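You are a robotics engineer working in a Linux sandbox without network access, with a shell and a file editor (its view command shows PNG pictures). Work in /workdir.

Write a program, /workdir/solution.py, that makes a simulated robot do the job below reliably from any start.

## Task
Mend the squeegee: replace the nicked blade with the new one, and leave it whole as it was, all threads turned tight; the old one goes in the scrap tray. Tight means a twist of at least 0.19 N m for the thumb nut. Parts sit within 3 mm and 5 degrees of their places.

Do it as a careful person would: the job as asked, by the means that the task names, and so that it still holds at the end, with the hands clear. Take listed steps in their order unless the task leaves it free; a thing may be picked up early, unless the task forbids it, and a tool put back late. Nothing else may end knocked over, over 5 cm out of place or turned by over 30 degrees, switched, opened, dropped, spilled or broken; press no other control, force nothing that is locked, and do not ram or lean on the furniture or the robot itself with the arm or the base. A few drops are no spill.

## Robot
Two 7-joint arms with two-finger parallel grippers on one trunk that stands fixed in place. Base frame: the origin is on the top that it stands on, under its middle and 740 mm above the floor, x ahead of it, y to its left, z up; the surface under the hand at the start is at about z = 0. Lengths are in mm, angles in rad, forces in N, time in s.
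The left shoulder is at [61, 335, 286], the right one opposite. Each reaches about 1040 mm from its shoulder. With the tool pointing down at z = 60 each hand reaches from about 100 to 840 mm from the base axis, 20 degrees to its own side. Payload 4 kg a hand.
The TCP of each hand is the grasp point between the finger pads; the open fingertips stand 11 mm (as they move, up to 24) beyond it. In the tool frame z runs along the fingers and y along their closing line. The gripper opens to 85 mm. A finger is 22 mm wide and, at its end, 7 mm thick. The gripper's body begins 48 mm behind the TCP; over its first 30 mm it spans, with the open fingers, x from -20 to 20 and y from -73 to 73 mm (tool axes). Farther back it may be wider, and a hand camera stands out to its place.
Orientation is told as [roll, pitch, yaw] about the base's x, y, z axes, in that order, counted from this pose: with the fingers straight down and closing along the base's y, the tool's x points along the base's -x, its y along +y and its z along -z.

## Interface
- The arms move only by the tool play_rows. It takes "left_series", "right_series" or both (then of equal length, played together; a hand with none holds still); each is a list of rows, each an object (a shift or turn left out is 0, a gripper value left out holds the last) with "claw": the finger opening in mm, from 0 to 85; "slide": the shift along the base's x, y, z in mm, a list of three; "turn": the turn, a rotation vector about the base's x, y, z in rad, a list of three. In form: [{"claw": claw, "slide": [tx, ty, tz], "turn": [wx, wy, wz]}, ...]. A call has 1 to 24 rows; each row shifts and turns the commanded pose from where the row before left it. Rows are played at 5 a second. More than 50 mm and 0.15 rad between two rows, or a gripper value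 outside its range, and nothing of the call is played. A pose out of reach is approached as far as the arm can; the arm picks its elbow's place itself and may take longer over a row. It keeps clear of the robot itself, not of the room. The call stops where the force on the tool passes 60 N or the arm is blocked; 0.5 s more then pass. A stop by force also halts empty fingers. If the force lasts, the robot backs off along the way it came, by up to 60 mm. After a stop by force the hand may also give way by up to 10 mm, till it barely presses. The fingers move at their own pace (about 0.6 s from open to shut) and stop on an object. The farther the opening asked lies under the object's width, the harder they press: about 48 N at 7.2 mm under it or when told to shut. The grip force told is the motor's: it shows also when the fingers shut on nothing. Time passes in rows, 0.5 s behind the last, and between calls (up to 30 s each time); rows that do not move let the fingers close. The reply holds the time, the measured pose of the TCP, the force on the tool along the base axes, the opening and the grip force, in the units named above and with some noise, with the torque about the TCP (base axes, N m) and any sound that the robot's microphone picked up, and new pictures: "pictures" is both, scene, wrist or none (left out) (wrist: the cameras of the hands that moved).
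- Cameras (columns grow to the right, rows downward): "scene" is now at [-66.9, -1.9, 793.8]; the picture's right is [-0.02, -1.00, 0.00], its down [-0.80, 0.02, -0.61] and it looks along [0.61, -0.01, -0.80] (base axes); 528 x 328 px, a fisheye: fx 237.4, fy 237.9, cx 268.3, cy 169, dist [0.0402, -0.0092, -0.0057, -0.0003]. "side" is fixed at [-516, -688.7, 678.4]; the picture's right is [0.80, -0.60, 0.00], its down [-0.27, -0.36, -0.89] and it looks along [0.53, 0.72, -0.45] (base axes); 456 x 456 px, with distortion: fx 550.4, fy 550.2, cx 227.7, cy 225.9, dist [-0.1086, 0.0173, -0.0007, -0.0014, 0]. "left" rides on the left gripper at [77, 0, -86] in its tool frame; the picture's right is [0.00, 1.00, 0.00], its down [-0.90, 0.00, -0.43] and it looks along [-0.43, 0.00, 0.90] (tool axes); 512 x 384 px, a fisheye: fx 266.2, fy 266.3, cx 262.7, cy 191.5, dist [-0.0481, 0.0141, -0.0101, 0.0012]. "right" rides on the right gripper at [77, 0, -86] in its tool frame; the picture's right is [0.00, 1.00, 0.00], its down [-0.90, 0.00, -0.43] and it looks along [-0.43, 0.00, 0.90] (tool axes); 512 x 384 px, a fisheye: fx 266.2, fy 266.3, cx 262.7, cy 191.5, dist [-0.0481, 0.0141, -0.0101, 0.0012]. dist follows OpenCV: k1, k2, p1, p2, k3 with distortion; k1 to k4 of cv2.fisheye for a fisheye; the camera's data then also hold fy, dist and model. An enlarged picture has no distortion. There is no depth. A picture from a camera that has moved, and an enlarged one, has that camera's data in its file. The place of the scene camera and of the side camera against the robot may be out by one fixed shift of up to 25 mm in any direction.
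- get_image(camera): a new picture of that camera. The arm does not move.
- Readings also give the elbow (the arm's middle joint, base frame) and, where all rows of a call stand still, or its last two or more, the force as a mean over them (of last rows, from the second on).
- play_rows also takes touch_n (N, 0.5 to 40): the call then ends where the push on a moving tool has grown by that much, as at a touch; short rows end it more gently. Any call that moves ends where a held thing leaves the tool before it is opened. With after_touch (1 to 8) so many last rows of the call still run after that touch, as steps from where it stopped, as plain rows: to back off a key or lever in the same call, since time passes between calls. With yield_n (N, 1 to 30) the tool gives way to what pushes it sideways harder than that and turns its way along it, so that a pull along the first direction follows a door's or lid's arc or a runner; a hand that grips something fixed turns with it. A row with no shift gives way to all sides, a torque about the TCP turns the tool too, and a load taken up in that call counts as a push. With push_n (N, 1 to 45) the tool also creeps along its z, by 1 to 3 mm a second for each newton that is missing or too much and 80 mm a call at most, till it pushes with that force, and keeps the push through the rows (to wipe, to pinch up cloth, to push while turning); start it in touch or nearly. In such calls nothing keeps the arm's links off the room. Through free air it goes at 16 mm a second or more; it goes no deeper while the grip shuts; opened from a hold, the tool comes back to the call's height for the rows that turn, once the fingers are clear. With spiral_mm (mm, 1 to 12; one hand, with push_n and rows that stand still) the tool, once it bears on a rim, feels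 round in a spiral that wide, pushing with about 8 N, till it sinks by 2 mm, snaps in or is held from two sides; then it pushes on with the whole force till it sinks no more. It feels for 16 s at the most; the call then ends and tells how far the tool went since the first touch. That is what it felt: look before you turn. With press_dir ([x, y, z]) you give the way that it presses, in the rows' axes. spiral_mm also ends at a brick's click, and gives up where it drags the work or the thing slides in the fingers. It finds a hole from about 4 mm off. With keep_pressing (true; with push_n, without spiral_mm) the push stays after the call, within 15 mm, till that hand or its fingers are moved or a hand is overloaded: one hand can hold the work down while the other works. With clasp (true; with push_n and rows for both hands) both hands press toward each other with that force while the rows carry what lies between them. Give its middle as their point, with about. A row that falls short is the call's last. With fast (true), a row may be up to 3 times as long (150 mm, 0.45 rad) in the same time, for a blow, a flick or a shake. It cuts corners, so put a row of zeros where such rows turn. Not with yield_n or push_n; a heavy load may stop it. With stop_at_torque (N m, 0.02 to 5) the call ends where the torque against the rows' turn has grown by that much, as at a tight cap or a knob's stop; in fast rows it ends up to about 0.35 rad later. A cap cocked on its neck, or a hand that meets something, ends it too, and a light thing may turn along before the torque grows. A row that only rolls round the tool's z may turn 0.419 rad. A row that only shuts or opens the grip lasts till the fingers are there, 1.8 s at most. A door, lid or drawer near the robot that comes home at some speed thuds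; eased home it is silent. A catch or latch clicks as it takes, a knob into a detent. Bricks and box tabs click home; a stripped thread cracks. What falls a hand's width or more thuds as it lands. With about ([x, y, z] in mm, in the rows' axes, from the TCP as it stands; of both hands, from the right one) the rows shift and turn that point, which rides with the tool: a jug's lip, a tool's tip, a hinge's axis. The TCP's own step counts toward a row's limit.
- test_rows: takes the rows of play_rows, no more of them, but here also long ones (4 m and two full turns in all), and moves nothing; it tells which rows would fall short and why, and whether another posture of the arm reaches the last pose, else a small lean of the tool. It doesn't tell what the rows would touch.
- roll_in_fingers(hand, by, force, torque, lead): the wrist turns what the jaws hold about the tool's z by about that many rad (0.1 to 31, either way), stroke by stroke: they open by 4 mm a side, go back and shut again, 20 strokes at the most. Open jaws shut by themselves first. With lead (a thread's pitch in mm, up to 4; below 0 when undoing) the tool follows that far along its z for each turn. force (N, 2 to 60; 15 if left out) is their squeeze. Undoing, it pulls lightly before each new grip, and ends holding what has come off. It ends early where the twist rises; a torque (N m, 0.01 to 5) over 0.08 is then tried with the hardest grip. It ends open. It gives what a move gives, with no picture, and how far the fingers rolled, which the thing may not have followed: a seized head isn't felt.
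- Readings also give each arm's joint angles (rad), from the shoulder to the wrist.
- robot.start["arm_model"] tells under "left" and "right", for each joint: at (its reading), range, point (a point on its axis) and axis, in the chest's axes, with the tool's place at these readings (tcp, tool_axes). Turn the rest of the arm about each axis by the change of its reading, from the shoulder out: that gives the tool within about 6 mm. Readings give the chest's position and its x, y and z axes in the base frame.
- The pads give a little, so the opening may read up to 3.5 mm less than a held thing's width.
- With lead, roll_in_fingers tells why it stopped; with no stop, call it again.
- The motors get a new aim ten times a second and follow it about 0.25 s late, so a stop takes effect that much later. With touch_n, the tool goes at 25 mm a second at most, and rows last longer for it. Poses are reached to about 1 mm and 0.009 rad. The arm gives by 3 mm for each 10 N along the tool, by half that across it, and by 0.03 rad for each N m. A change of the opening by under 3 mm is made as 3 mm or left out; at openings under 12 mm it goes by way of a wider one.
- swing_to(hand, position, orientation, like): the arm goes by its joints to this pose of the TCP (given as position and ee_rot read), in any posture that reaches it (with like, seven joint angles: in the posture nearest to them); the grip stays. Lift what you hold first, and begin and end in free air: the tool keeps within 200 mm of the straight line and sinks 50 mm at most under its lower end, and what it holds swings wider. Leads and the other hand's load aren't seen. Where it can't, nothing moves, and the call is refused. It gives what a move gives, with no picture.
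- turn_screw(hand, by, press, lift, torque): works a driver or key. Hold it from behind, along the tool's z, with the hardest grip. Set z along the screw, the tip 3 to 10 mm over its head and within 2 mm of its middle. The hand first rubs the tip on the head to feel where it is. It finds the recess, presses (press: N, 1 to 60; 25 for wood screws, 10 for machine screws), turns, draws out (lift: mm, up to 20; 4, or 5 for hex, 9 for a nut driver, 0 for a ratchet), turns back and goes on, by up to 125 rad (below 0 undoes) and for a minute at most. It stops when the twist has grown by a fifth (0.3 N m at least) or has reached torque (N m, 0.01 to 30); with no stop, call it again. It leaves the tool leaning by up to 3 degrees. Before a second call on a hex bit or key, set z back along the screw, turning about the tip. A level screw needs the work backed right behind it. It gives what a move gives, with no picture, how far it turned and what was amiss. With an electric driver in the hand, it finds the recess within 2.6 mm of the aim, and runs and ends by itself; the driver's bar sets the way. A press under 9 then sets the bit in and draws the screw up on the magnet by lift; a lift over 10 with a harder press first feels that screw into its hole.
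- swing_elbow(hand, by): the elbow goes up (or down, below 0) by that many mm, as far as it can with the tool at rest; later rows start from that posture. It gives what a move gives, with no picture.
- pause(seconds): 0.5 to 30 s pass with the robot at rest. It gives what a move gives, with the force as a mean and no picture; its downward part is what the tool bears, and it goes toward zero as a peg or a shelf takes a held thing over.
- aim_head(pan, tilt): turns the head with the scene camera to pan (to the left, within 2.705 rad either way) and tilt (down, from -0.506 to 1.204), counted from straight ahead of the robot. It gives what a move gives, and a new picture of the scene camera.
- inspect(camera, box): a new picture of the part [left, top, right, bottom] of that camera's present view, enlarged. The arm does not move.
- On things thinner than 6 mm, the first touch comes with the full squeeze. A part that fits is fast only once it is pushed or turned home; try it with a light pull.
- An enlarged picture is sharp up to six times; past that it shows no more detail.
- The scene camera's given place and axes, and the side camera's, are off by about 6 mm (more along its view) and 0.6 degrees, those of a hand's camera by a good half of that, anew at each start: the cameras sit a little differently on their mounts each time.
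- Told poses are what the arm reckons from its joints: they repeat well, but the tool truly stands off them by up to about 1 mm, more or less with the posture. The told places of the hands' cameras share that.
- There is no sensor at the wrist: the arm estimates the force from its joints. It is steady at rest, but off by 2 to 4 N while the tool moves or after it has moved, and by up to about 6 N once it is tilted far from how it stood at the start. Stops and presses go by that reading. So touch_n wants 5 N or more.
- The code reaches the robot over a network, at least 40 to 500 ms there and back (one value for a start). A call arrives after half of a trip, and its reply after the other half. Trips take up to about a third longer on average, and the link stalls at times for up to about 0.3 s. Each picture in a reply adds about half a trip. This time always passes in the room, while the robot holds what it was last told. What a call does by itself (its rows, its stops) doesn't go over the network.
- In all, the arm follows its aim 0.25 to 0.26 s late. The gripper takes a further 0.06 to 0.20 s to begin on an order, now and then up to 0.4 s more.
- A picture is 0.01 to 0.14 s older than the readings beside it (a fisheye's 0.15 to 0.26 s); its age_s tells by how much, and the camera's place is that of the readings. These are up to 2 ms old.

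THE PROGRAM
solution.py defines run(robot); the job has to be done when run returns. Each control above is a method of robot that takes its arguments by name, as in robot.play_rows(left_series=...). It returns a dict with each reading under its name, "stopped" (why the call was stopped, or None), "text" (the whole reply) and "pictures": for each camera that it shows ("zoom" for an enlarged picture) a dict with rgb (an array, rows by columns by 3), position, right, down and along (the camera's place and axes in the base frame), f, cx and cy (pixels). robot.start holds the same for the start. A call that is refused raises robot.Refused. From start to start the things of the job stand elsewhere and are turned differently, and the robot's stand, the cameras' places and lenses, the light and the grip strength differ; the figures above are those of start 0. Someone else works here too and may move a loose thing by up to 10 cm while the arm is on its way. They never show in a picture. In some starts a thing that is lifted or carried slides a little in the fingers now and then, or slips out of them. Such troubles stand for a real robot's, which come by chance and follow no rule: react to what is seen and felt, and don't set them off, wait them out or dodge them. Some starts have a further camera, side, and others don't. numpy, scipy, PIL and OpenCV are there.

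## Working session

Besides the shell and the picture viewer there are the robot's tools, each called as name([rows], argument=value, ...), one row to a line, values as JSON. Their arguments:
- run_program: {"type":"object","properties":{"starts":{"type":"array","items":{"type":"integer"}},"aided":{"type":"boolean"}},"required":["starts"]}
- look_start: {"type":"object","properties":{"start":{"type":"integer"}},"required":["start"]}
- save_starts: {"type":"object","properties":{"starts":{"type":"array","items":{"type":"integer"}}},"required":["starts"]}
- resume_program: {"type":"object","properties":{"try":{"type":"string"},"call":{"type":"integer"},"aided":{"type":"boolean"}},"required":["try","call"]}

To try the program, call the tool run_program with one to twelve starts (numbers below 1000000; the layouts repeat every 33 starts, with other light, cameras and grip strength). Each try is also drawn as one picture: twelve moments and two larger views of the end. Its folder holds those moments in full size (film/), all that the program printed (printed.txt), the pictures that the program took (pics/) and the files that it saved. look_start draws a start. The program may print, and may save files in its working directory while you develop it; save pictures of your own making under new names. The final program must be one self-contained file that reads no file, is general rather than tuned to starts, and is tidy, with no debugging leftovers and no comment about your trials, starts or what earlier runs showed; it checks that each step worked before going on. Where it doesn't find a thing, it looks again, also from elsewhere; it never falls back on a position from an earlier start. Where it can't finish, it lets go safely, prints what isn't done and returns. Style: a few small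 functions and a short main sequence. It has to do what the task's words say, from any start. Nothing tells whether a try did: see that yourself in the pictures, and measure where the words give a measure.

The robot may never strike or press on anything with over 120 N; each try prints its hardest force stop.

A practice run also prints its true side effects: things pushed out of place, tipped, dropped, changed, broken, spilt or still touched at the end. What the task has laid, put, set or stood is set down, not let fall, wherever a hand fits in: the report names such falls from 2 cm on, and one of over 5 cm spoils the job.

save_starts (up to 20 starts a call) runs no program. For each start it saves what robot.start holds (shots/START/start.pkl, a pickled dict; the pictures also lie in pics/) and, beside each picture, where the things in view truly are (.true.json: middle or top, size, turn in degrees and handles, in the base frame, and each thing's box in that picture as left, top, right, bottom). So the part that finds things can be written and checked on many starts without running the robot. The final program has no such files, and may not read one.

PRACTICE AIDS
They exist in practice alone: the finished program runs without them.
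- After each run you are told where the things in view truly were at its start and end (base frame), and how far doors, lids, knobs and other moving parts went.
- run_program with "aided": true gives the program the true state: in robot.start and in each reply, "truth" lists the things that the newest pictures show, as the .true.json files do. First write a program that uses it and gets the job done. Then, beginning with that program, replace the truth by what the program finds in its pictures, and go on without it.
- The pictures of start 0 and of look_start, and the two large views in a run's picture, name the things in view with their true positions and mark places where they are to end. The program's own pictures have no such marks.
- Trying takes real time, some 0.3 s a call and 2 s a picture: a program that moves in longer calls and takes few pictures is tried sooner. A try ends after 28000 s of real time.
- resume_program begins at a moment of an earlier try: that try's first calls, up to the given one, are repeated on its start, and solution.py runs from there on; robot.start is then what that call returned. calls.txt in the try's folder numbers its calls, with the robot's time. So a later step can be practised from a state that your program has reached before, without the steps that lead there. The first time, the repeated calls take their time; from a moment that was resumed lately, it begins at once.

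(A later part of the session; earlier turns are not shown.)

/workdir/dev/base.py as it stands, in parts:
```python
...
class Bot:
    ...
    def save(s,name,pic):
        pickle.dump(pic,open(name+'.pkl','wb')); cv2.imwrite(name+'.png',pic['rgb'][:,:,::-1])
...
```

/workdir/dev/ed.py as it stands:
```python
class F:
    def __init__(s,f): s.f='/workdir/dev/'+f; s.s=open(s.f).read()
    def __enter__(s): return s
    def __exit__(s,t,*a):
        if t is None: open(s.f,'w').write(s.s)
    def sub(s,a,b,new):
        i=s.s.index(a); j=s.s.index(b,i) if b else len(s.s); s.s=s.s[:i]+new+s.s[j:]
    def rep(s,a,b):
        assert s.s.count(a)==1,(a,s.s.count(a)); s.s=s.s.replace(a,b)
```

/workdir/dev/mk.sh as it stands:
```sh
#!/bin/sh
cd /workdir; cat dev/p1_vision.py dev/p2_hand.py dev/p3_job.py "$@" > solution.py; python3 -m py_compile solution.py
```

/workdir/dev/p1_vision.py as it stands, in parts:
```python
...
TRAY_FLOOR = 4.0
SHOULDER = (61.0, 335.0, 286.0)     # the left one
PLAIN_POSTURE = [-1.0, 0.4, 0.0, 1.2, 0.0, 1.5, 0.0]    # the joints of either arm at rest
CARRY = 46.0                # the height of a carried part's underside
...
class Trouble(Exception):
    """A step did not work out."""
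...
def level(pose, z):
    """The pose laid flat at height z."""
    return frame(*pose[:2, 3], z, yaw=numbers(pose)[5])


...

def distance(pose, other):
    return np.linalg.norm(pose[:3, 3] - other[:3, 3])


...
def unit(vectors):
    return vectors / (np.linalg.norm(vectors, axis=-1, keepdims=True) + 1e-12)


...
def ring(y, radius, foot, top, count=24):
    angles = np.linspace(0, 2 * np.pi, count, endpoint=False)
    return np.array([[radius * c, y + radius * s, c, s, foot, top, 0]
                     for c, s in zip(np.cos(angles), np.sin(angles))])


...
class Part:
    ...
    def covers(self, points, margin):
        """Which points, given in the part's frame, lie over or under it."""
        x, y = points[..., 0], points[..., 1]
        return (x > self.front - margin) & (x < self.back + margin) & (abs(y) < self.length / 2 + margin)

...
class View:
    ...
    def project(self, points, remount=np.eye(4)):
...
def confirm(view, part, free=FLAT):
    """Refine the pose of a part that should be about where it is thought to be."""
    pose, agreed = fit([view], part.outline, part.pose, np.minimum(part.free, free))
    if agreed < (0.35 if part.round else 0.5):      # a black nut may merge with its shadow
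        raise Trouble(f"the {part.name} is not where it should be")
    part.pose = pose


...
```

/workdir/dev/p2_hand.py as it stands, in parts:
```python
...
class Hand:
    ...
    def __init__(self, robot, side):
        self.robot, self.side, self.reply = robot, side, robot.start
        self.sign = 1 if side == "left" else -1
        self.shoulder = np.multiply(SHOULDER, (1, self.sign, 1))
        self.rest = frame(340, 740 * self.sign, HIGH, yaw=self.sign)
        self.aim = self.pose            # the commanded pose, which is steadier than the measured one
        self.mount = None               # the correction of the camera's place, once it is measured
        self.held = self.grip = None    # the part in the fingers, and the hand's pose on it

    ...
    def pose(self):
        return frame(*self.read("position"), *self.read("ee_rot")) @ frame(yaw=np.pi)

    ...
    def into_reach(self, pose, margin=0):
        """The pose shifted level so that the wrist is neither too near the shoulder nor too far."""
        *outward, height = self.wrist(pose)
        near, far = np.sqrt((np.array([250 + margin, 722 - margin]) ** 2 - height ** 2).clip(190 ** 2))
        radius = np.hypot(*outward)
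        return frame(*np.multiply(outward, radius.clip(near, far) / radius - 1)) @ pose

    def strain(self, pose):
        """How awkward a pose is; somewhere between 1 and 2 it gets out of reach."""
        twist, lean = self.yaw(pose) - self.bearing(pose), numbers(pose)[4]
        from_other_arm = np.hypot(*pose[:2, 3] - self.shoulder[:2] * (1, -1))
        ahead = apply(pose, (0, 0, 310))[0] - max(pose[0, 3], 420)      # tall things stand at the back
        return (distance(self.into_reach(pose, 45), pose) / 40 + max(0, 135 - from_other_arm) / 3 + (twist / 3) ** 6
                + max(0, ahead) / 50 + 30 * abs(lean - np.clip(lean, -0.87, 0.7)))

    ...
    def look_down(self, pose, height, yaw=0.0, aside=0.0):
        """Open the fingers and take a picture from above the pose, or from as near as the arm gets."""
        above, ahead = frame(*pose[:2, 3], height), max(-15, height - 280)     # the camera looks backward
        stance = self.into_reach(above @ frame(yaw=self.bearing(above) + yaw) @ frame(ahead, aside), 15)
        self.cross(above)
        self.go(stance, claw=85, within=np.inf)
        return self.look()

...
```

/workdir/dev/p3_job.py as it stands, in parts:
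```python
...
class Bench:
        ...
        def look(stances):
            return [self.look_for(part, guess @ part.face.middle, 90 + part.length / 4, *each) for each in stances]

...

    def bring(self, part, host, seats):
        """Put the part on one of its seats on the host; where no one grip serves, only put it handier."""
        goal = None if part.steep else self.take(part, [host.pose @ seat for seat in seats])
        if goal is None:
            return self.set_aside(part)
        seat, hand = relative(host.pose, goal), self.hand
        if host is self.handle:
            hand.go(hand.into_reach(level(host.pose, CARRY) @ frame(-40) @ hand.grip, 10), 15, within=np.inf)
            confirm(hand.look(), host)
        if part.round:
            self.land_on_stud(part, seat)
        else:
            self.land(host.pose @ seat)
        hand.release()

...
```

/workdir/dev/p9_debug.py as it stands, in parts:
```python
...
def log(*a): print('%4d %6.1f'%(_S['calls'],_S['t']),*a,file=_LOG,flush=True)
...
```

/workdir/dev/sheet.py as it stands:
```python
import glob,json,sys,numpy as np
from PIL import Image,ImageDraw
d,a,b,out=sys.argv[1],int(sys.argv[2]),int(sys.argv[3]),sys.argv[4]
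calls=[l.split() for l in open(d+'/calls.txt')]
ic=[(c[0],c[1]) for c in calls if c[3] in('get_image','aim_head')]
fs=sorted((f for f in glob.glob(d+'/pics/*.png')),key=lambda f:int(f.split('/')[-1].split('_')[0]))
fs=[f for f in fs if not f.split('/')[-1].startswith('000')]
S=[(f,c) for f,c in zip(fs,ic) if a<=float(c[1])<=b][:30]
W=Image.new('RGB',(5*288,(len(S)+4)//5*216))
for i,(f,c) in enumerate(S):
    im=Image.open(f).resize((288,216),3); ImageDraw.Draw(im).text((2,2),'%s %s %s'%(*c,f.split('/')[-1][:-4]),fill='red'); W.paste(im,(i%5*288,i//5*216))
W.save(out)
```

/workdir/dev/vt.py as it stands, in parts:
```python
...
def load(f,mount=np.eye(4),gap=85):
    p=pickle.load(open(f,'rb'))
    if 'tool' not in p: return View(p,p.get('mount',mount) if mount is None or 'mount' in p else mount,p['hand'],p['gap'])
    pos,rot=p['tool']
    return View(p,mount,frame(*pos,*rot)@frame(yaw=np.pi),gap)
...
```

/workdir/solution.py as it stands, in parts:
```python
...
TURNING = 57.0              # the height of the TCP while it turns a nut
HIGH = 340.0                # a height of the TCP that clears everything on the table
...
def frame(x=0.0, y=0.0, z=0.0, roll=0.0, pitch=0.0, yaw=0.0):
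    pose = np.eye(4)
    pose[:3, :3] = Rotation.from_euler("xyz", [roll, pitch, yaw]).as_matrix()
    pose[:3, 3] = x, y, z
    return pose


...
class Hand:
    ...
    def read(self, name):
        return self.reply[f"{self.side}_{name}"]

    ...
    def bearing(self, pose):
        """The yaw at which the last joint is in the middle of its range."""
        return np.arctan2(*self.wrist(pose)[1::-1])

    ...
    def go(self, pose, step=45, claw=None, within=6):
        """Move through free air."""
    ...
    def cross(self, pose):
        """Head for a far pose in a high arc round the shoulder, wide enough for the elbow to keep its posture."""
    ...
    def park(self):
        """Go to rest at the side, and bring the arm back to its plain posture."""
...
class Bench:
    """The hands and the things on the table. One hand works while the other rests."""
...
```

run_program(starts=[396,397,399,404,405,409,410,411,412,416,426,427])

```text
start 396: the program ran to its end; ended at 2347 s after 1316 calls; force stops 0; side effects: none; picture: runs/072_start396/film.png
truly, at the start (base frame, mm): squeegee handle middle [223.0, 203.0, 18.0], turned -64.0 degrees; new blade middle [242.0, 537.0, 17.0], turned -124.0 degrees; clamp bar middle [194.0, 189.0, 25.0], turned -64.0 degrees; thumb nut middle [167.0, 245.0, 36.0], turned -64.0 degrees; thumb nut middle [221.0, 133.0, 36.0], turned -64.0 degrees; nicked blade middle [182.0, 183.0, 16.0], turned -64.0 degrees; scrap top [171.0, -88.0, 4.0], turned -77.0 degrees; leaflet middle [495.0, 228.0, 133.0], turned -83.0 degrees; blade rest middle [242.0, 537.0, 6.0], turned -124.0 degrees; scrap tray middle [171.0, -88.0, 15.0], turned -77.0 degrees
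truly, at the end (base frame, mm): squeegee handle middle [223.0, 207.0, 18.0], turned -66.0 degrees; new blade middle [181.0, 188.0, 16.0], turned -66.0 degrees; clamp bar middle [192.0, 194.0, 25.0], turned -66.0 degrees; thumb nut middle [167.0, 250.0, 42.0], turned 160.0 degrees; thumb nut middle [218.0, 137.0, 36.0], turned 129.0 degrees; nicked blade middle [172.0, -88.0, 9.0], turned -77.0 degrees; scrap top [171.0, -88.0, 4.0], turned -77.0 degrees; sky piece middle [329.0, -804.0, 12.0], turned -99.0 degrees; cloud piece middle [344.0, -683.0, 12.0], turned -78.0 degrees; headland piece middle [232.0, -675.0, 12.0], turned -73.0 degrees; hull piece middle [219.0, -812.0, 12.0], turned -104.0 degrees; blade rest middle [242.0, 537.0, 6.0], turned -124.0 degrees; relief ink tin middle [640.0, -632.0, 28.0], turned -67.0 degrees
The first nut resists with 0.34 N m.
Setback: there is no room to turn the second nut.
Setback: the right hand did not get there: out of reach.
Setback: there is no room to turn the second nut.
Setback: there is no room to turn the second nut.
Setback: there is no room to turn the second nut.
Setback: there is no room to turn the second nut.
Setback: there is no room to turn the second nut.
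Setback: there is no room to turn the second nut.
Setback: there is no room to turn the second nut.
Not done: tighten second nut

start 397: the program ran to its end; ended at 1564 s after 626 calls; force stops 0; side effects: none; picture: runs/072_start397/film.png
truly, at the start (base frame, mm): squeegee handle middle [304.0, 53.0, 18.0], turned -75.0 degrees; new blade middle [237.0, 302.0, 17.0], turned -74.0 degrees; clamp bar middle [272.0, 44.0, 25.0], turned -75.0 degrees; thumb nut middle [256.0, 104.0, 36.0], turned -75.0 degrees; thumb nut middle [288.0, -16.0, 36.0], turned -75.0 degrees; nicked blade middle [260.0, 41.0, 16.0], turned -75.0 degrees; scrap top [236.0, -289.0, 4.0], turned -82.0 degrees; leaflet middle [536.0, 135.0, 133.0], turned -91.0 degrees; blade rest middle [237.0, 302.0, 6.0], turned -74.0 degrees
truly, at the end (base frame, mm): squeegee handle middle [307.0, 56.0, 18.0], turned -75.0 degrees; new blade middle [262.0, 44.0, 16.0], turned -75.0 degrees; clamp bar middle [275.0, 48.0, 25.0], turned -75.0 degrees; thumb nut middle [259.0, 107.0, 36.0], turned 135.0 degrees; thumb nut middle [291.0, -12.0, 36.0], turned 122.0 degrees; nicked blade middle [236.0, -291.0, 9.0], turned -82.0 degrees; scrap top [236.0, -289.0, 4.0], turned -82.0 degrees; cloud piece middle [294.0, -833.0, 12.0], turned -78.0 degrees; headland piece middle [182.0, -825.0, 12.0], turned -73.0 degrees; relief ink tin middle [570.0, -662.0, 35.0], turned -84.0 degrees; sky piece middle [279.0, -954.0, 12.0], turned -99.0 degrees; relief ink tin middle [590.0, -782.0, 28.0], turned -67.0 degrees; hull piece middle [169.0, -962.0, 12.0], turned -104.0 degrees
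The first nut resists with 0.28 N m.
The second nut resists with 0.36 N m.

start 399: the program ran to its end; ended at 1464 s after 550 calls; force stops 0; side effects: none; picture: runs/072_start399/film.png
truly, at the start (base frame, mm): squeegee handle middle [232.0, 20.0, 18.0], turned -110.0 degrees; new blade middle [270.0, 279.0, 17.0], turned -123.0 degrees; clamp bar middle [201.0, 31.0, 25.0], turned -110.0 degrees; thumb nut middle [222.0, 89.0, 36.0], turned -110.0 degrees; thumb nut middle [180.0, -27.0, 36.0], turned -110.0 degrees; nicked blade middle [188.0, 36.0, 16.0], turned -110.0 degrees; scrap top [222.0, -299.0, 4.0], turned -102.0 degrees; leaflet middle [581.0, -22.0, 133.0], turned -96.0 degrees; blade rest middle [270.0, 279.0, 6.0], turned -123.0 degrees; scrap tray middle [222.0, -299.0, 15.0], turned -102.0 degrees; screen ink pot middle [620.0, -488.0, 65.0], turned -102.0 degrees
truly, at the end (base frame, mm): squeegee handle middle [232.0, 22.0, 18.0], turned -111.0 degrees; new blade middle [189.0, 38.0, 16.0], turned -111.0 degrees; clamp bar middle [201.0, 34.0, 25.0], turned -111.0 degrees; thumb nut middle [224.0, 92.0, 36.0], turned 107.0 degrees; thumb nut middle [179.0, -24.0, 36.0], turned 95.0 degrees; nicked blade middle [221.0, -300.0, 9.0], turned -102.0 degrees; scrap top [222.0, -299.0, 4.0], turned -102.0 degrees; cloud piece middle [344.0, -883.0, 12.0], turned -78.0 degrees; headland piece middle [232.0, -875.0, 12.0], turned -73.0 degrees; relief ink tin middle [620.0, -712.0, 35.0], turned -84.0 degrees; sky piece middle [329.0, -1004.0, 12.0], turned -99.0 degrees; relief ink tin middle [640.0, -832.0, 28.0], turned -67.0 degrees; hull piece middle [219.0, -1012.0, 12.0], turned -104.0 degrees
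The first nut resists with 0.26 N m.
The second nut resists with 0.30 N m.

start 404: the program ran to its end; ended at 1463 s after 595 calls; force stops 0; side effects: none; picture: runs/072_start404/film.png
truly, at the start (base frame, mm): squeegee handle middle [175.0, -4.0, 18.0], turned -100.0 degrees; new blade middle [288.0, 256.0, 17.0], turned -52.0 degrees; clamp bar middle [142.0, 2.0, 25.0], turned -100.0 degrees; thumb nut middle [153.0, 63.0, 36.0], turned -100.0 degrees; thumb nut middle [132.0, -59.0, 36.0], turned -100.0 degrees; nicked blade middle [130.0, 4.0, 16.0], turned -100.0 degrees; scrap top [298.0, -328.0, 4.0], turned -72.0 degrees; leaflet middle [533.0, -72.0, 133.0], turned -91.0 degrees; blade rest middle [288.0, 256.0, 6.0], turned -52.0 degrees; scrap tray middle [298.0, -328.0, 15.0], turned -72.0 degrees; screen ink pot middle [620.0, -488.0, 65.0], turned -102.0 degrees
truly, at the end (base frame, mm): squeegee handle middle [173.0, 0.0, 18.0], turned -100.0 degrees; new blade middle [128.0, 9.0, 16.0], turned -100.0 degrees; clamp bar middle [140.0, 6.0, 25.0], turned -100.0 degrees; thumb nut middle [152.0, 67.0, 36.0], turned 116.0 degrees; thumb nut middle [130.0, -55.0, 36.0], turned 121.0 degrees; nicked blade middle [297.0, -330.0, 9.0], turned -72.0 degrees; scrap top [298.0, -328.0, 4.0], turned -72.0 degrees; cloud piece middle [344.0, -883.0, 12.0], turned -78.0 degrees; headland piece middle [232.0, -875.0, 12.0], turned -73.0 degrees; relief ink tin middle [620.0, -712.0, 35.0], turned -84.0 degrees; sky piece middle [330.0, -1004.0, 12.0], turned -99.0 degrees; relief ink tin middle [640.0, -832.0, 28.0], turned -67.0 degrees; hull piece middle [220.0, -1012.0, 12.0], turned -104.0 degrees
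The first nut resists with 0.32 N m.
The second nut resists with 0.28 N m.

start 405: the program ran to its end; ended at 1619 s after 588 calls; force stops 0; side effects: none; picture: runs/072_start405/film.png
truly, at the start (base frame, mm): squeegee handle middle [412.0, 136.0, 18.0], turned -97.0 degrees; new blade middle [180.0, 216.0, 17.0], turned -79.0 degrees; clamp bar middle [379.0, 140.0, 25.0], turned -97.0 degrees; thumb nut middle [387.0, 202.0, 36.0], turned -97.0 degrees; thumb nut middle [372.0, 78.0, 36.0], turned -97.0 degrees; nicked blade middle [366.0, 142.0, 16.0], turned -97.0 degrees; scrap top [201.0, -132.0, 4.0], turned 156.0 degrees; leaflet middle [605.0, 43.0, 133.0], turned -89.0 degrees; scrap tray middle [201.0, -132.0, 15.0], turned 156.0 degrees
truly, at the end (base frame, mm): squeegee handle middle [414.0, 139.0, 18.0], turned -98.0 degrees; new blade middle [369.0, 147.0, 16.0], turned -98.0 degrees; clamp bar middle [381.0, 144.0, 25.0], turned -98.0 degrees; thumb nut middle [390.0, 206.0, 36.0], turned 101.0 degrees; thumb nut middle [372.0, 83.0, 36.0], turned 110.0 degrees; nicked blade middle [202.0, -131.0, 9.0], turned -25.0 degrees; scrap top [201.0, -132.0, 4.0], turned 156.0 degrees; cloud piece middle [344.0, -883.0, 12.0], turned -78.0 degrees; headland piece middle [232.0, -875.0, 12.0], turned -73.0 degrees; relief ink tin middle [620.0, -712.0, 35.0], turned -84.0 degrees; sky piece middle [329.0, -1004.0, 12.0], turned -99.0 degrees; relief ink tin middle [640.0, -832.0, 28.0], turned -67.0 degrees; hull piece middle [219.0, -1012.0, 12.0], turned -104.0 degrees
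Setback: the clamp bar is not in the fingers.
The first nut resists with 0.27 N m.
The second nut resists with 0.30 N m.

start 409: the program ran to its end; ended at 1641 s after 666 calls; force stops 0; side effects: none; picture: runs/072_start409/film.png
truly, at the start (base frame, mm): squeegee handle middle [265.0, 9.0, 18.0], turned -101.0 degrees; new blade middle [188.0, 299.0, 17.0], turned -91.0 degrees; clamp bar middle [233.0, 16.0, 25.0], turned -101.0 degrees; thumb nut middle [245.0, 77.0, 36.0], turned -101.0 degrees; thumb nut middle [220.0, -45.0, 36.0], turned -101.0 degrees; nicked blade middle [220.0, 18.0, 16.0], turned -101.0 degrees; scrap top [369.0, -345.0, 4.0], turned -93.0 degrees; leaflet middle [577.0, 10.0, 133.0], turned -85.0 degrees; scrap tray middle [369.0, -345.0, 15.0], turned -93.0 degrees; screen ink pot middle [620.0, -488.0, 65.0], turned -102.0 degrees; blade rest middle [188.0, 299.0, 6.0], turned -91.0 degrees
truly, at the end (base frame, mm): squeegee handle middle [268.0, 9.0, 18.0], turned -102.0 degrees; new blade middle [223.0, 18.0, 16.0], turned -102.0 degrees; clamp bar middle [236.0, 16.0, 25.0], turned -102.0 degrees; thumb nut middle [249.0, 76.0, 36.0], turned 91.0 degrees; thumb nut middle [223.0, -45.0, 36.0], turned 98.0 degrees; nicked blade middle [371.0, -345.0, 9.0], turned -93.0 degrees; scrap top [369.0, -345.0, 4.0], turned -93.0 degrees; cloud piece middle [344.0, -883.0, 12.0], turned -78.0 degrees; headland piece middle [232.0, -875.0, 12.0], turned -73.0 degrees; relief ink tin middle [620.0, -712.0, 35.0], turned -84.0 degrees; sky piece middle [330.0, -1004.0, 12.0], turned -99.0 degrees; relief ink tin middle [640.0, -832.0, 28.0], turned -67.0 degrees; hull piece middle [220.0, -1012.0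, 12.0], turned -104.0 degrees
Setback: the clamp bar is not where it should be.
The first nut resists with 0.30 N m.
The second nut resists with 0.39 N m.

start 410: the program ran to its end; ended at 1972 s after 904 calls; force stops 0; side effects: none; picture: runs/072_start410/film.png
truly, at the start (base frame, mm): squeegee handle middle [239.0, 215.0, 18.0], turned -99.0 degrees; new blade middle [198.0, 501.0, 17.0], turned -117.0 degrees; clamp bar middle [206.0, 220.0, 25.0], turned -99.0 degrees; thumb nut middle [216.0, 281.0, 36.0], turned -99.0 degrees; thumb nut middle [197.0, 158.0, 36.0], turned -99.0 degrees; nicked blade middle [193.0, 222.0, 16.0], turned -99.0 degrees; scrap top [185.0, -90.0, 4.0], turned -81.0 degrees; leaflet middle [477.0, 146.0, 133.0], turned -76.0 degrees; blade rest middle [198.0, 501.0, 6.0], turned -117.0 degrees; scrap tray middle [185.0, -90.0, 15.0], turned -81.0 degrees
truly, at the end (base frame, mm): squeegee handle middle [237.0, 217.0, 18.0], turned -100.0 degrees; new blade middle [192.0, 226.0, 16.0], turned -100.0 degrees; clamp bar middle [205.0, 224.0, 25.0], turned -101.0 degrees; thumb nut middle [216.0, 284.0, 36.0], turned 117.0 degrees; thumb nut middle [194.0, 162.0, 36.0], turned 127.0 degrees; nicked blade middle [186.0, -89.0, 9.0], turned -81.0 degrees; scrap top [185.0, -90.0, 4.0], turned -81.0 degrees; sky piece middle [330.0, -804.0, 12.0], turned -99.0 degrees; cloud piece middle [344.0, -683.0, 12.0], turned -78.0 degrees; headland piece middle [232.0, -675.0, 12.0], turned -73.0 degrees; hull piece middle [220.0, -812.0, 12.0], turned -104.0 degrees; blade rest middle [198.0, 501.0, 6.0], turned -117.0 degrees; relief ink tin middle [640.0, -632.0, 28.0], turned -67.0 degrees
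Setback: the new blade does not go down to its place.
Setback: the first nut has slid in the fingers.
The first nut resists with 0.26 N m.
The second nut resists with 0.26 N m.

start 411: the program ran to its end; ended at 1637 s after 613 calls; force stops 0; side effects: none; picture: runs/072_start411/film.png
truly, at the start (base frame, mm): squeegee handle middle [257.0, 28.0, 18.0], turned -132.0 degrees; new blade middle [254.0, 340.0, 17.0], turned -101.0 degrees; clamp bar middle [233.0, 50.0, 25.0], turned -132.0 degrees; thumb nut middle [274.0, 96.0, 36.0], turned -132.0 degrees; thumb nut middle [192.0, 3.0, 36.0], turned -132.0 degrees; nicked blade middle [223.0, 58.0, 16.0], turned -132.0 degrees; scrap top [235.0, -283.0, 4.0], turned -111.0 degrees; leaflet middle [573.0, 25.0, 133.0], turned -83.0 degrees; blade rest middle [254.0, 340.0, 6.0], turned -101.0 degrees; scrap tray middle [235.0, -283.0, 15.0], turned -111.0 degrees
truly, at the end (base frame, mm): squeegee handle middle [259.0, 34.0, 18.0], turned -133.0 degrees; new blade middle [225.0, 65.0, 16.0], turned -133.0 degrees; clamp bar middle [234.0, 57.0, 25.0], turned -133.0 degrees; thumb nut middle [277.0, 101.0, 36.0], turned 74.0 degrees; thumb nut middle [192.0, 11.0, 36.0], turned 88.0 degrees; nicked blade middle [236.0, -281.0, 9.0], turned -110.0 degrees; scrap top [235.0, -283.0, 4.0], turned -111.0 degrees; cloud piece middle [344.0, -883.0, 12.0], turned -78.0 degrees; headland piece middle [232.0, -875.0, 12.0], turned -73.0 degrees; relief ink tin middle [620.0, -712.0, 35.0], turned -84.0 degrees; sky piece middle [330.0, -1004.0, 12.0], turned -99.0 degrees; relief ink tin middle [640.0, -832.0, 28.0], turned -67.0 degrees; hull piece middle [220.0, -1012.0, 12.0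], turned -104.0 degrees
The first nut resists with 0.28 N m.
The second nut resists with 0.25 N m.

start 412: the program ran to its end; ended at 1557 s after 659 calls; force stops 0; side effects: none; picture: runs/072_start412/film.png
truly, at the start (base frame, mm): squeegee handle middle [301.0, 48.0, 18.0], turned -17.0 degrees; new blade middle [307.0, 305.0, 17.0], turned -100.0 degrees; clamp bar middle [291.0, 16.0, 25.0], turned -17.0 degrees; thumb nut middle [232.0, 35.0, 36.0], turned -17.0 degrees; thumb nut middle [351.0, -2.0, 36.0], turned -17.0 degrees; nicked blade middle [288.0, 4.0, 16.0], turned -17.0 degrees; scrap top [301.0, -349.0, 4.0], turned -112.0 degrees; leaflet middle [544.0, -46.0, 133.0], turned -93.0 degrees; scrap tray middle [301.0, -349.0, 15.0], turned -112.0 degrees; blade rest middle [307.0, 305.0, 6.0], turned -100.0 degrees; screen ink pot middle [620.0, -488.0, 65.0], turned -102.0 degrees
truly, at the end (base frame, mm): squeegee handle middle [302.0, 51.0, 18.0], turned -17.0 degrees; new blade middle [288.0, 8.0, 16.0], turned -17.0 degrees; clamp bar middle [292.0, 19.0, 25.0], turned -18.0 degrees; thumb nut middle [233.0, 38.0, 36.0], turned -166.0 degrees; thumb nut middle [351.0, 1.0, 36.0], turned -176.0 degrees; nicked blade middle [300.0, -350.0, 9.0], turned 67.0 degrees; scrap top [301.0, -349.0, 4.0], turned -112.0 degrees; cloud piece middle [344.0, -883.0, 12.0], turned -78.0 degrees; headland piece middle [232.0, -875.0, 12.0], turned -73.0 degrees; relief ink tin middle [620.0, -712.0, 35.0], turned -84.0 degrees; sky piece middle [330.0, -1004.0, 12.0], turned -99.0 degrees; hull piece middle [220.0, -1012.0, 12.0], turned -104.0 degrees; relief ink tin middle [640.0, -832.0, 28.0], turned -67.0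 degrees
The first nut resists with 0.30 N m.
The second nut resists with 0.29 N m.

start 416: the program ran to its end; ended at 1546 s after 607 calls; force stops 0; side effects: none; picture: runs/072_start416/film.png
truly, at the start (base frame, mm): squeegee handle middle [219.0, -26.0, 18.0], turned -92.0 degrees; new blade middle [164.0, 259.0, 17.0], turned -82.0 degrees; clamp bar middle [186.0, -25.0, 25.0], turned -92.0 degrees; thumb nut middle [189.0, 37.0, 36.0], turned -92.0 degrees; thumb nut middle [184.0, -87.0, 36.0], turned -92.0 degrees; nicked blade middle [173.0, -25.0, 16.0], turned -92.0 degrees; scrap top [324.0, -377.0, 4.0], turned -101.0 degrees; leaflet middle [480.0, 21.0, 133.0], turned -85.0 degrees; scrap tray middle [324.0, -377.0, 15.0], turned -101.0 degrees; screen ink pot middle [620.0, -538.0, 65.0], turned -102.0 degrees; blade rest middle [164.0, 259.0, 6.0], turned -82.0 degrees
truly, at the end (base frame, mm): squeegee handle middle [220.0, -26.0, 18.0], turned -92.0 degrees; new blade middle [174.0, -25.0, 16.0], turned -92.0 degrees; clamp bar middle [187.0, -25.0, 25.0], turned -92.0 degrees; thumb nut middle [188.0, 37.0, 36.0], turned 134.0 degrees; thumb nut middle [185.0, -87.0, 36.0], turned 118.0 degrees; nicked blade middle [323.0, -378.0, 9.0], turned -101.0 degrees; scrap top [324.0, -377.0, 4.0], turned -101.0 degrees; cloud piece middle [344.0, -933.0, 12.0], turned -78.0 degrees; headland piece middle [233.0, -925.0, 12.0], turned -73.0 degrees; relief ink tin middle [620.0, -762.0, 35.0], turned -84.0 degrees; screen ink pot middle [620.0, -538.0, 65.0], turned -102.0 degrees
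The first nut resists with 0.33 N m.
The second nut resists with 0.26 N m.

start 426: the program ran to its end; ended at 2153 s after 802 calls; force stops 0; side effects: none; picture: runs/072_start426/film.png
truly, at the start (base frame, mm): squeegee handle middle [323.0, 52.0, 18.0], turned -147.0 degrees; new blade middle [164.0, 321.0, 17.0], turned -92.0 degrees; clamp bar middle [305.0, 80.0, 25.0], turned -147.0 degrees; thumb nut middle [357.0, 114.0, 36.0], turned -147.0 degrees; thumb nut middle [253.0, 46.0, 36.0], turned -147.0 degrees; nicked blade middle [298.0, 91.0, 16.0], turned -147.0 degrees; scrap top [345.0, -233.0, 4.0], turned -114.0 degrees; leaflet middle [593.0, 76.0, 133.0], turned -92.0 degrees; scrap tray middle [345.0, -233.0, 15.0], turned -114.0 degrees; blade rest middle [164.0, 321.0, 6.0], turned -92.0 degrees
truly, at the end (base frame, mm): squeegee handle middle [326.0, 55.0, 18.0], turned -148.0 degrees; new blade middle [301.0, 94.0, 16.0], turned -148.0 degrees; clamp bar middle [308.0, 83.0, 25.0], turned -148.0 degrees; thumb nut middle [361.0, 116.0, 36.0], turned 30.0 degrees; thumb nut middle [255.0, 50.0, 36.0], turned 103.0 degrees; nicked blade middle [345.0, -233.0, 9.0], turned -114.0 degrees; scrap top [345.0, -233.0, 4.0], turned -114.0 degrees; cloud piece middle [344.0, -783.0, 12.0], turned -78.0 degrees; headland piece middle [232.0, -775.0, 12.0], turned -73.0 degrees; sky piece middle [330.0, -904.0, 12.0], turned -99.0 degrees; hull piece middle [220.0, -912.0, 12.0], turned -104.0 degrees; relief ink tin middle [620.0, -612.0, 35.0], turned -84.0 degrees; relief ink tin middle [640.0, -732.0, 28.0], turned -67.0 degrees
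Setback: the new blade is not in the fingers.
Setback: the new blade is not in the fingers.
The first nut resists with 0.34 N m.
The second nut resists with 0.32 N m.

start 427: the program ran to its end; ended at 1641 s after 718 calls; force stops 0; side effects: none; picture: runs/072_start427/film.png
truly, at the start (base frame, mm): squeegee handle middle [156.0, 56.0, 18.0], turned -103.0 degrees; new blade middle [281.0, 394.0, 17.0], turned -66.0 degrees; clamp bar middle [124.0, 64.0, 25.0], turned -103.0 degrees; thumb nut middle [138.0, 124.0, 36.0], turned -103.0 degrees; thumb nut middle [110.0, 3.0, 36.0], turned -103.0 degrees; nicked blade middle [111.0, 67.0, 16.0], turned -103.0 degrees; scrap top [273.0, -231.0, 4.0], turned -102.0 degrees; leaflet middle [521.0, -16.0, 133.0], turned -93.0 degrees; scrap tray middle [273.0, -231.0, 15.0], turned -102.0 degrees; blade rest middle [281.0, 394.0, 6.0], turned -66.0 degrees
truly, at the end (base frame, mm): squeegee handle middle [157.0, 60.0, 18.0], turned -104.0 degrees; new blade middle [113.0, 71.0, 16.0], turned -105.0 degrees; clamp bar middle [125.0, 68.0, 25.0], turned -104.0 degrees; thumb nut middle [140.0, 128.0, 36.0], turned 103.0 degrees; thumb nut middle [110.0, 8.0, 36.0], turned 116.0 degrees; nicked blade middle [273.0, -232.0, 9.0], turned -102.0 degrees; scrap top [273.0, -231.0, 4.0], turned -102.0 degrees; cloud piece middle [294.0, -833.0, 12.0], turned -78.0 degrees; headland piece middle [182.0, -825.0, 12.0], turned -73.0 degrees; relief ink tin middle [570.0, -662.0, 35.0], turned -84.0 degrees; sky piece middle [280.0, -954.0, 12.0], turned -99.0 degrees; relief ink tin middle [590.0, -782.0, 28.0], turned -67.0 degrees; hull piece middle [170.0, -962.0, 12.0], turned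 -104.0 degrees
Setback: the new blade is not where it should be.
The first nut resists with 0.34 N m.
The second nut resists with 0.29 N m.
```

```bash
cd /workdir; cp solution.py dev/bak/solution_072.py; cat dev/moved.py | head -20; cat > dev/x9.py <<'E'


def experiment(robot):
    b=Bench(robot)
    for h in b.hands: h.park()
    L,R=b.hands
    R.cross(frame(250,150)); R.go(frame(250,150,150,yaw=1.1))
    def room(x,y):
        over=frame(x,y,TURNING); s=''
        for yaw in np.arange(-2.4,2.5,0.6):
            p=over@frame(yaw=R.bearing(over)+yaw)
            rows,_=R.rows(R.place,p,110,0.8)
            t=robot.test_rows(right_series=rows)['text']
            s+='.' if 'every row is in reach' in t else 'A' if 'other arm' in t else 'B' if 'body' in t else 'x'
        return s
    for name,rest in (('rest',None),('far',frame(61,1000,HIGH,yaw=1.57))):
        if rest is not None: L.go(rest,within=np.inf); print(L.read('joint angles'))
        for ang in (-1.3,-0.68,-0.2):
            print(name,ang,*('%d:%s'%(d,room(61+d*np.cos(ang),335+d*np.sin(ang))) for d in (120,130,136,142,150,160,175)))
    for y in (0,60,120):
        print('trunk',y,*('%d:%s'%(x,room(x,y)) for x in (60,80,95,110,130)))
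E
dev/mk.sh dev/p9_debug.py dev/x9.py; cd runs; python3 - <<'E'
import glob,re,numpy as np
from collections import Counter
C=Counter();n=0
for f in sorted(glob.glob('*/log.txt')):
    t=open(f).read(); n+=1
    for name in ('squeegee handle','scrap tray','blade rest'):
        P=np.array([[int(a),int(b)] for a,b in re.findall(name+r' (-?\d+),(-?\d+),',t)])
        if len(P)>1:
            d=np.linalg.norm(np.diff(P,axis=0),axis=1)
            if d.max()>25: print(f[:-8],name,P[d.argmax()],P[d.argmax()+1])
print(n)
E
```

```text
import sys,re,numpy as np
for d in sys.argv[1:]:
    last={}
    for l in open(d+'/log.txt'):
        if 'TRUE' not in l: continue
        for m in re.finditer(r'(squeegee handle|blade rest|scrap tray|leaflet) (-?\d+),(-?\d+),(-?\d+) y(-?\d+)',l):
            p=np.array([int(m[i]) for i in (2,3,5)])
            if m[1] in last and abs(p-last[m[1]]).max()>250: continue
            if m[1] in last and abs(p-last[m[1]]).max()>4: print(d,l[:12],m[1],last[m[1]],p)
            last[m[1]]=p
016_start7 squeegee handle [353 -10] [298 -45]
017_start7 squeegee handle [387 -13] [409 -27]
018_start6 squeegee handle [268  15] [386  51]
018_start8 squeegee handle [175  -4] [298  68]
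020_start16 squeegee handle [292 -28] [413  44]
022_start20 scrap tray [ 341 -426] [343 -73]
022_start25 blade rest [132  96] [ 67 108]
058_start16 squeegee handle [305  55] [165 222]
058_start16 blade rest [307 305] [256 388]
058_start9 squeegee handle [412 139] [375 383]
063_start16 squeegee handle [278  70] [249  96]
202
```

run_program(starts=[0], aided=true)

```text
start 0: the program ran to its end; ended at 87 s after 525 calls; force stops 0; side effects: none; picture: runs/073_start0/film.png
truly, at the start (base frame, mm): squeegee handle middle [223.0, 203.0, 18.0], turned -64.0 degrees; new blade middle [242.0, 537.0, 17.0], turned -124.0 degrees; clamp bar middle [194.0, 189.0, 25.0], turned -64.0 degrees; thumb nut middle [167.0, 245.0, 36.0], turned -64.0 degrees; thumb nut middle [221.0, 133.0, 36.0], turned -64.0 degrees; nicked blade middle [182.0, 183.0, 16.0], turned -64.0 degrees; scrap top [171.0, -88.0, 4.0], turned -77.0 degrees; leaflet middle [495.0, 228.0, 133.0], turned -83.0 degrees; blade rest middle [242.0, 537.0, 6.0], turned -124.0 degrees; scrap tray middle [171.0, -88.0, 15.0], turned -77.0 degrees
truly, at the end (base frame, mm): squeegee handle middle [223.0, 203.0, 18.0], turned -64.0 degrees; new blade middle [242.0, 537.0, 17.0], turned -124.0 degrees; clamp bar middle [194.0, 189.0, 25.0], turned -64.0 degrees; thumb nut middle [167.0, 245.0, 36.0], turned -64.0 degrees; thumb nut middle [221.0, 133.0, 36.0], turned -64.0 degrees; nicked blade middle [182.0, 183.0, 16.0], turned -64.0 degrees; scrap top [171.0, -88.0, 4.0], turned -77.0 degrees; leaflet middle [495.0, 228.0, 133.0], turned -83.0 degrees; scrap tray middle [171.0, -88.0, 15.0], turned -77.0 degrees; blade rest middle [242.0, 537.0, 6.0], turned -124.0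 degrees
rest -1.3 120:..BBABBBB 130:....BBA.. 136:....BB... 142:....BB... 150:.....B... 160:......... 175:.........
rest -0.68 120:...B.ABAB 130:.....ABA. 136:.....BBA. 142:......B.. 150:......B.. 160:......... 175:.........
rest -0.2 120:....BBBBA 130:....B.BBA 136:......BB. 142:......BB. 150:.......B. 160:......... 175:.........
[-1.532, 1.004, 0.445, 0.106, -0.417, 2.039, 0.033]
far -1.3 120:..BBABBBB 130:....BB... 136:....BB... 142:....BB... 150:.....B... 160:......... 175:.........
far -0.68 120:...B.BBAB 130:.....ABA. 136:.....BB.. 142:......B.. 150:......B.. 160:......... 175:.........
far -0.2 120:....BBBBA 130:....B.BBA 136:......BB. 142:......BB. 150:.......B. 160:......... 175:.........
trunk 0 60:BBBBBBBBB 80:B..BBB.BB 95:....BB.B. 110:......... 130:.........
trunk 60 60:BB..BBB.B 80:B....B... 95:......... 110:......... 130:.........
trunk 120 60:......... 80:......... 95:......... 110:......... 130:.........
```

```bash
cd /workdir/runs; python3 - <<'E'
import re
for d in ('071_start394','072_start427','071_start31'):
    L=[l.split() for l in open(d+'/calls.txt')]
    print(d,[ (l[1]) for l in L if l[3]=='aim_head'],[int(float(l[1])) for l in L if l[3]=='get_image' and 700<float(l[1])<1000])
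E
python3 ../dev/sheet.py 072_start427 770 930 /tmp/a.png
```

```text
071_start394 ['18.7', '158.6'] [701, 705, 710, 731, 735, 740, 765, 769, 774, 778, 789, 793, 807, 811, 824, 840, 880, 884, 896, 900, 926, 943, 955, 959, 965, 969, 973, 977, 982, 996]
072_start427 ['17.2', '150.1'] [705, 709, 714, 718, 741, 746, 750, 753, 758, 762, 767, 792, 796, 801, 805, 809, 811, 815, 819, 832, 837, 849, 853, 866, 881, 922, 926, 938, 942, 968, 985, 991]
071_start31 ['19.4'] [700, 705, 730, 734, 738, 743, 755, 760, 778, 782, 787, 802, 807, 820, 824, 830, 834, 838, 843, 847, 862, 873, 878, 883, 887, 891, 895, 899, 912, 922, 929, 933]
```

View /tmp/a.png

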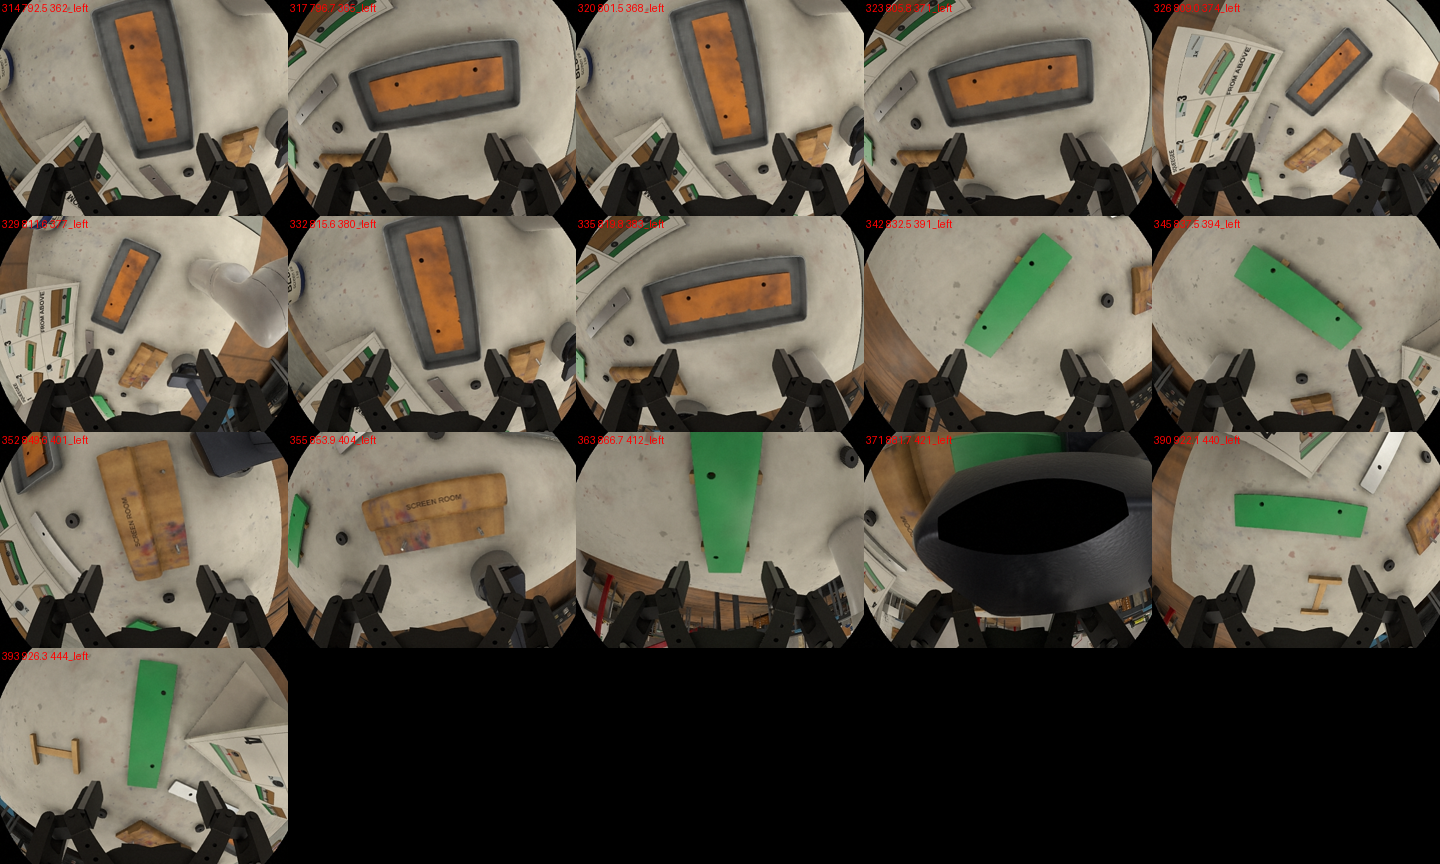

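```bash
cd /workdir/runs; cut -c1-170 072_start427/pics/421_left.json; echo; sed -n 366,380p 072_start427/calls.txt | tr '\n' ';'; python3 - <<'E'
import glob,json
from PIL import Image
d='071_start394'
calls=[l.split() for l in open(d+'/calls.txt')]
ic=[(c[0],c[1]) for c in calls if c[3] in('get_image','aim_head')]
fs=sorted((f for f in glob.glob(d+'/pics/*.png') if '/000' not in f),key=lambda f:int(f.split('/')[-1].split('_')[0]))
f=[f for f,c in zip(fs,ic) if 839<float(c[1])<842][0]; print(f,open(f[:-3]+'json').read()[:170])
W=Image.new('RGB',(1024,384)); W.paste(Image.open('072_start427/pics/421_left.png'),(0,0)); W.paste(Image.open(f),(512,0)); W.save('/tmp/a.png')
E
```

```text
{"position": [50.9, -32.7, 118.2], "right": [-0.9785, 0.2061, -0.0098], "down": [0.1254, 0.6316, 0.7651], "along": [0.1639, 0.7474, -0.6438], "f": 266.2, "cx": 262.7, "cy

366 871.8 s play_rows;367 874.1 s play_rows;368 879.5 s play_rows;369 880.5 s play_rows;370 881.6 s pause;371 881.7 s get_image;372 882.7 s play_rows;373 888.6 s play_rows;374 889.6 s play_rows;375 894.8 s play_rows;376 895.8 s play_rows;377 897.4 s play_rows;378 899.1 s play_rows;379 900.3 s play_rows;380 903.2 s play_rows;071_start394/pics/384_left.png {"position": [50.8, -34.1, 117.6], "right": [-0.9773, 0.2118, -0.0054], "down": [0.1328, 0.6322, 0.7634], "along": [0.165, 0.7454, -0.646], "f": 266.2, "cx": 262.7, "cy":
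```

View /tmp/a.png

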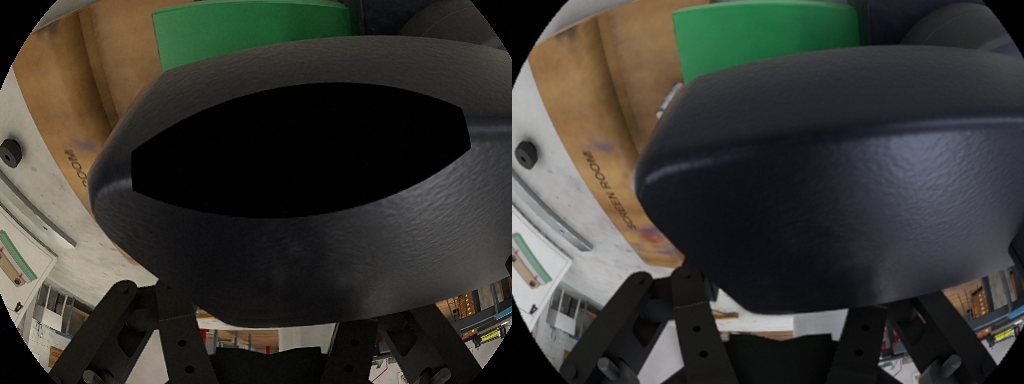

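```bash
cd /workdir/dev; cat > c8.py <<'E'
from vt import *
d='/workdir/runs/070_start31'
M=frame(3.5,5,-.4,*np.radians([-.14,.2,.33]))
ims=[]
for i in (2,5,6):
    v=load(f'{d}/v{i:03d}.pkl'); v.mount=M
    im=cv2.resize(v.picture['rgb'][:,:,::-1],None,fx=2,fy=2,interpolation=cv2.INTER_CUBIC)
    for z,c in ((0,(0,0,255)),(50,(0,255,0)),(100,(255,255,0))):
        P=ring(0,50,z,z,48)[:,[0,1,4]]
        for q in v.project(np.vstack([P,[0,0,z]])): cv2.circle(im,tuple((q*2).astype(int).tolist()),2,c,-1)
    q=(v.project(np.array([[20,0,50.]]))[0]*2).astype(int); x=np.clip(q[0]-230,0,1024-460); y=np.clip(q[1]-230,0,768-460)
    ims.append(im[y:y+460,x:x+460])
s=cv2.resize(cv2.imread(d+'/pics/000_side.png'),(460,460))
cv2.imwrite('/tmp/a.png',np.vstack([np.hstack(ims[:2]),np.hstack([ims[2],s])]))
E
python3 c8.py
```

```text
(no output)
```

View /tmp/a.png

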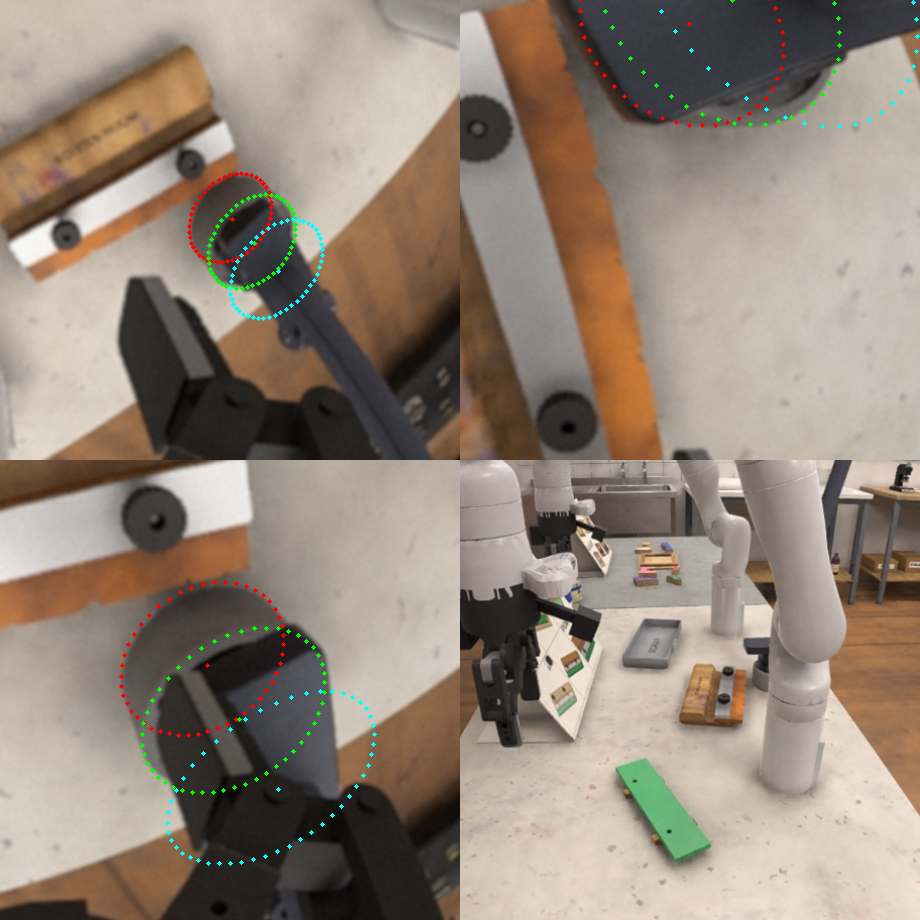

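```bash
cd /workdir/dev; python3 - <<'E'
from ed import F
with F('p1_vision.py') as f:
    f.rep('''def distance(pose, other):''','''def kept_off(pose, point, radius):
    """The pose shifted level so that it is no nearer than that to a point of the table."""
    outward = pose[:2, 3] - point
    return frame(*unit(outward) * max(0, radius - np.hypot(*outward))) @ pose


def distance(pose, other):''')
    f.rep('''SHOULDER = (61.0''','''TRUNK = 50.0                # the radius of the robot's middle column
SHOULDER = (61.0''')
with F('p2_hand.py') as f:
    f.rep('''        self.rest = frame(''','''        self.other_shoulder = self.shoulder[:2] * (1, -1)
        self.rest = frame(''')
    f.rep("np.hypot(*pose[:2, 3] - self.shoulder[:2] * (1, -1))","np.hypot(*pose[:2, 3] - self.other_shoulder)")
    f.rep('''"""Open the fingers and take a picture from above the pose, or from as near as the arm gets."""''',
          '''"""Open the fingers and take a picture from above the pose, or as near as the hand can turn freely."""''')
    f.rep('''        stance = self.into_reach(above @ frame(yaw=self.bearing(above) + yaw) @ frame(ahead, aside), 15)
        self.cross(above)
        self.go(stance, claw=85, within=np.inf)
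''','''        stance = above @ frame(yaw=self.bearing(above) + yaw) @ frame(ahead, aside)
        stance = kept_off(kept_off(stance, self.other_shoulder, 175), (0, 0), TRUNK + 70)
        self.cross(above)
        self.go(self.into_reach(stance, 15), claw=85, within=np.inf)
''')
with F('p3_job.py') as f:
    f.rep('''        if host is self.handle:
            hand.go(hand.into_reach(level(host.pose, CARRY) @ frame(-40) @ hand.grip, 10), 15, within=np.inf)
            confirm(hand.look(), host)
''','''        if host is self.handle:
            self.sight_studs(part)
''')
    f.rep('''    def bring(self, part, host, seats):''','''    def sight_studs(self, part):
        """Hold the part before the studs, or behind them if the trunk is in the way, and measure both."""
        hand, beside = self.hand, level(self.handle.pose, CARRY) @ frame(-40)
        if part.covers(np.linalg.inv(beside)[:3, 3], TRUNK + 15):
            beside = beside @ frame(100)
        hand.go(hand.into_reach(beside @ hand.grip, 10), 15, within=np.inf)
        confirm(hand.look(), self.handle)

    def bring(self, part, host, seats):''')
E
cat > x10.py <<'E'


_sw=Bench.swing_room; _once=set()
def _s(self,nut):
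    key=(nut.name,self.new_blade in self.handle.load)
    if key not in _once:
        _once.add(key); raise Trouble('INJECT no room')
    return _sw(self,nut)
Bench.swing_room=_s
E
cd ..; dev/mk.sh dev/p9_debug.py dev/x10.py
```

```text
(no output)
```

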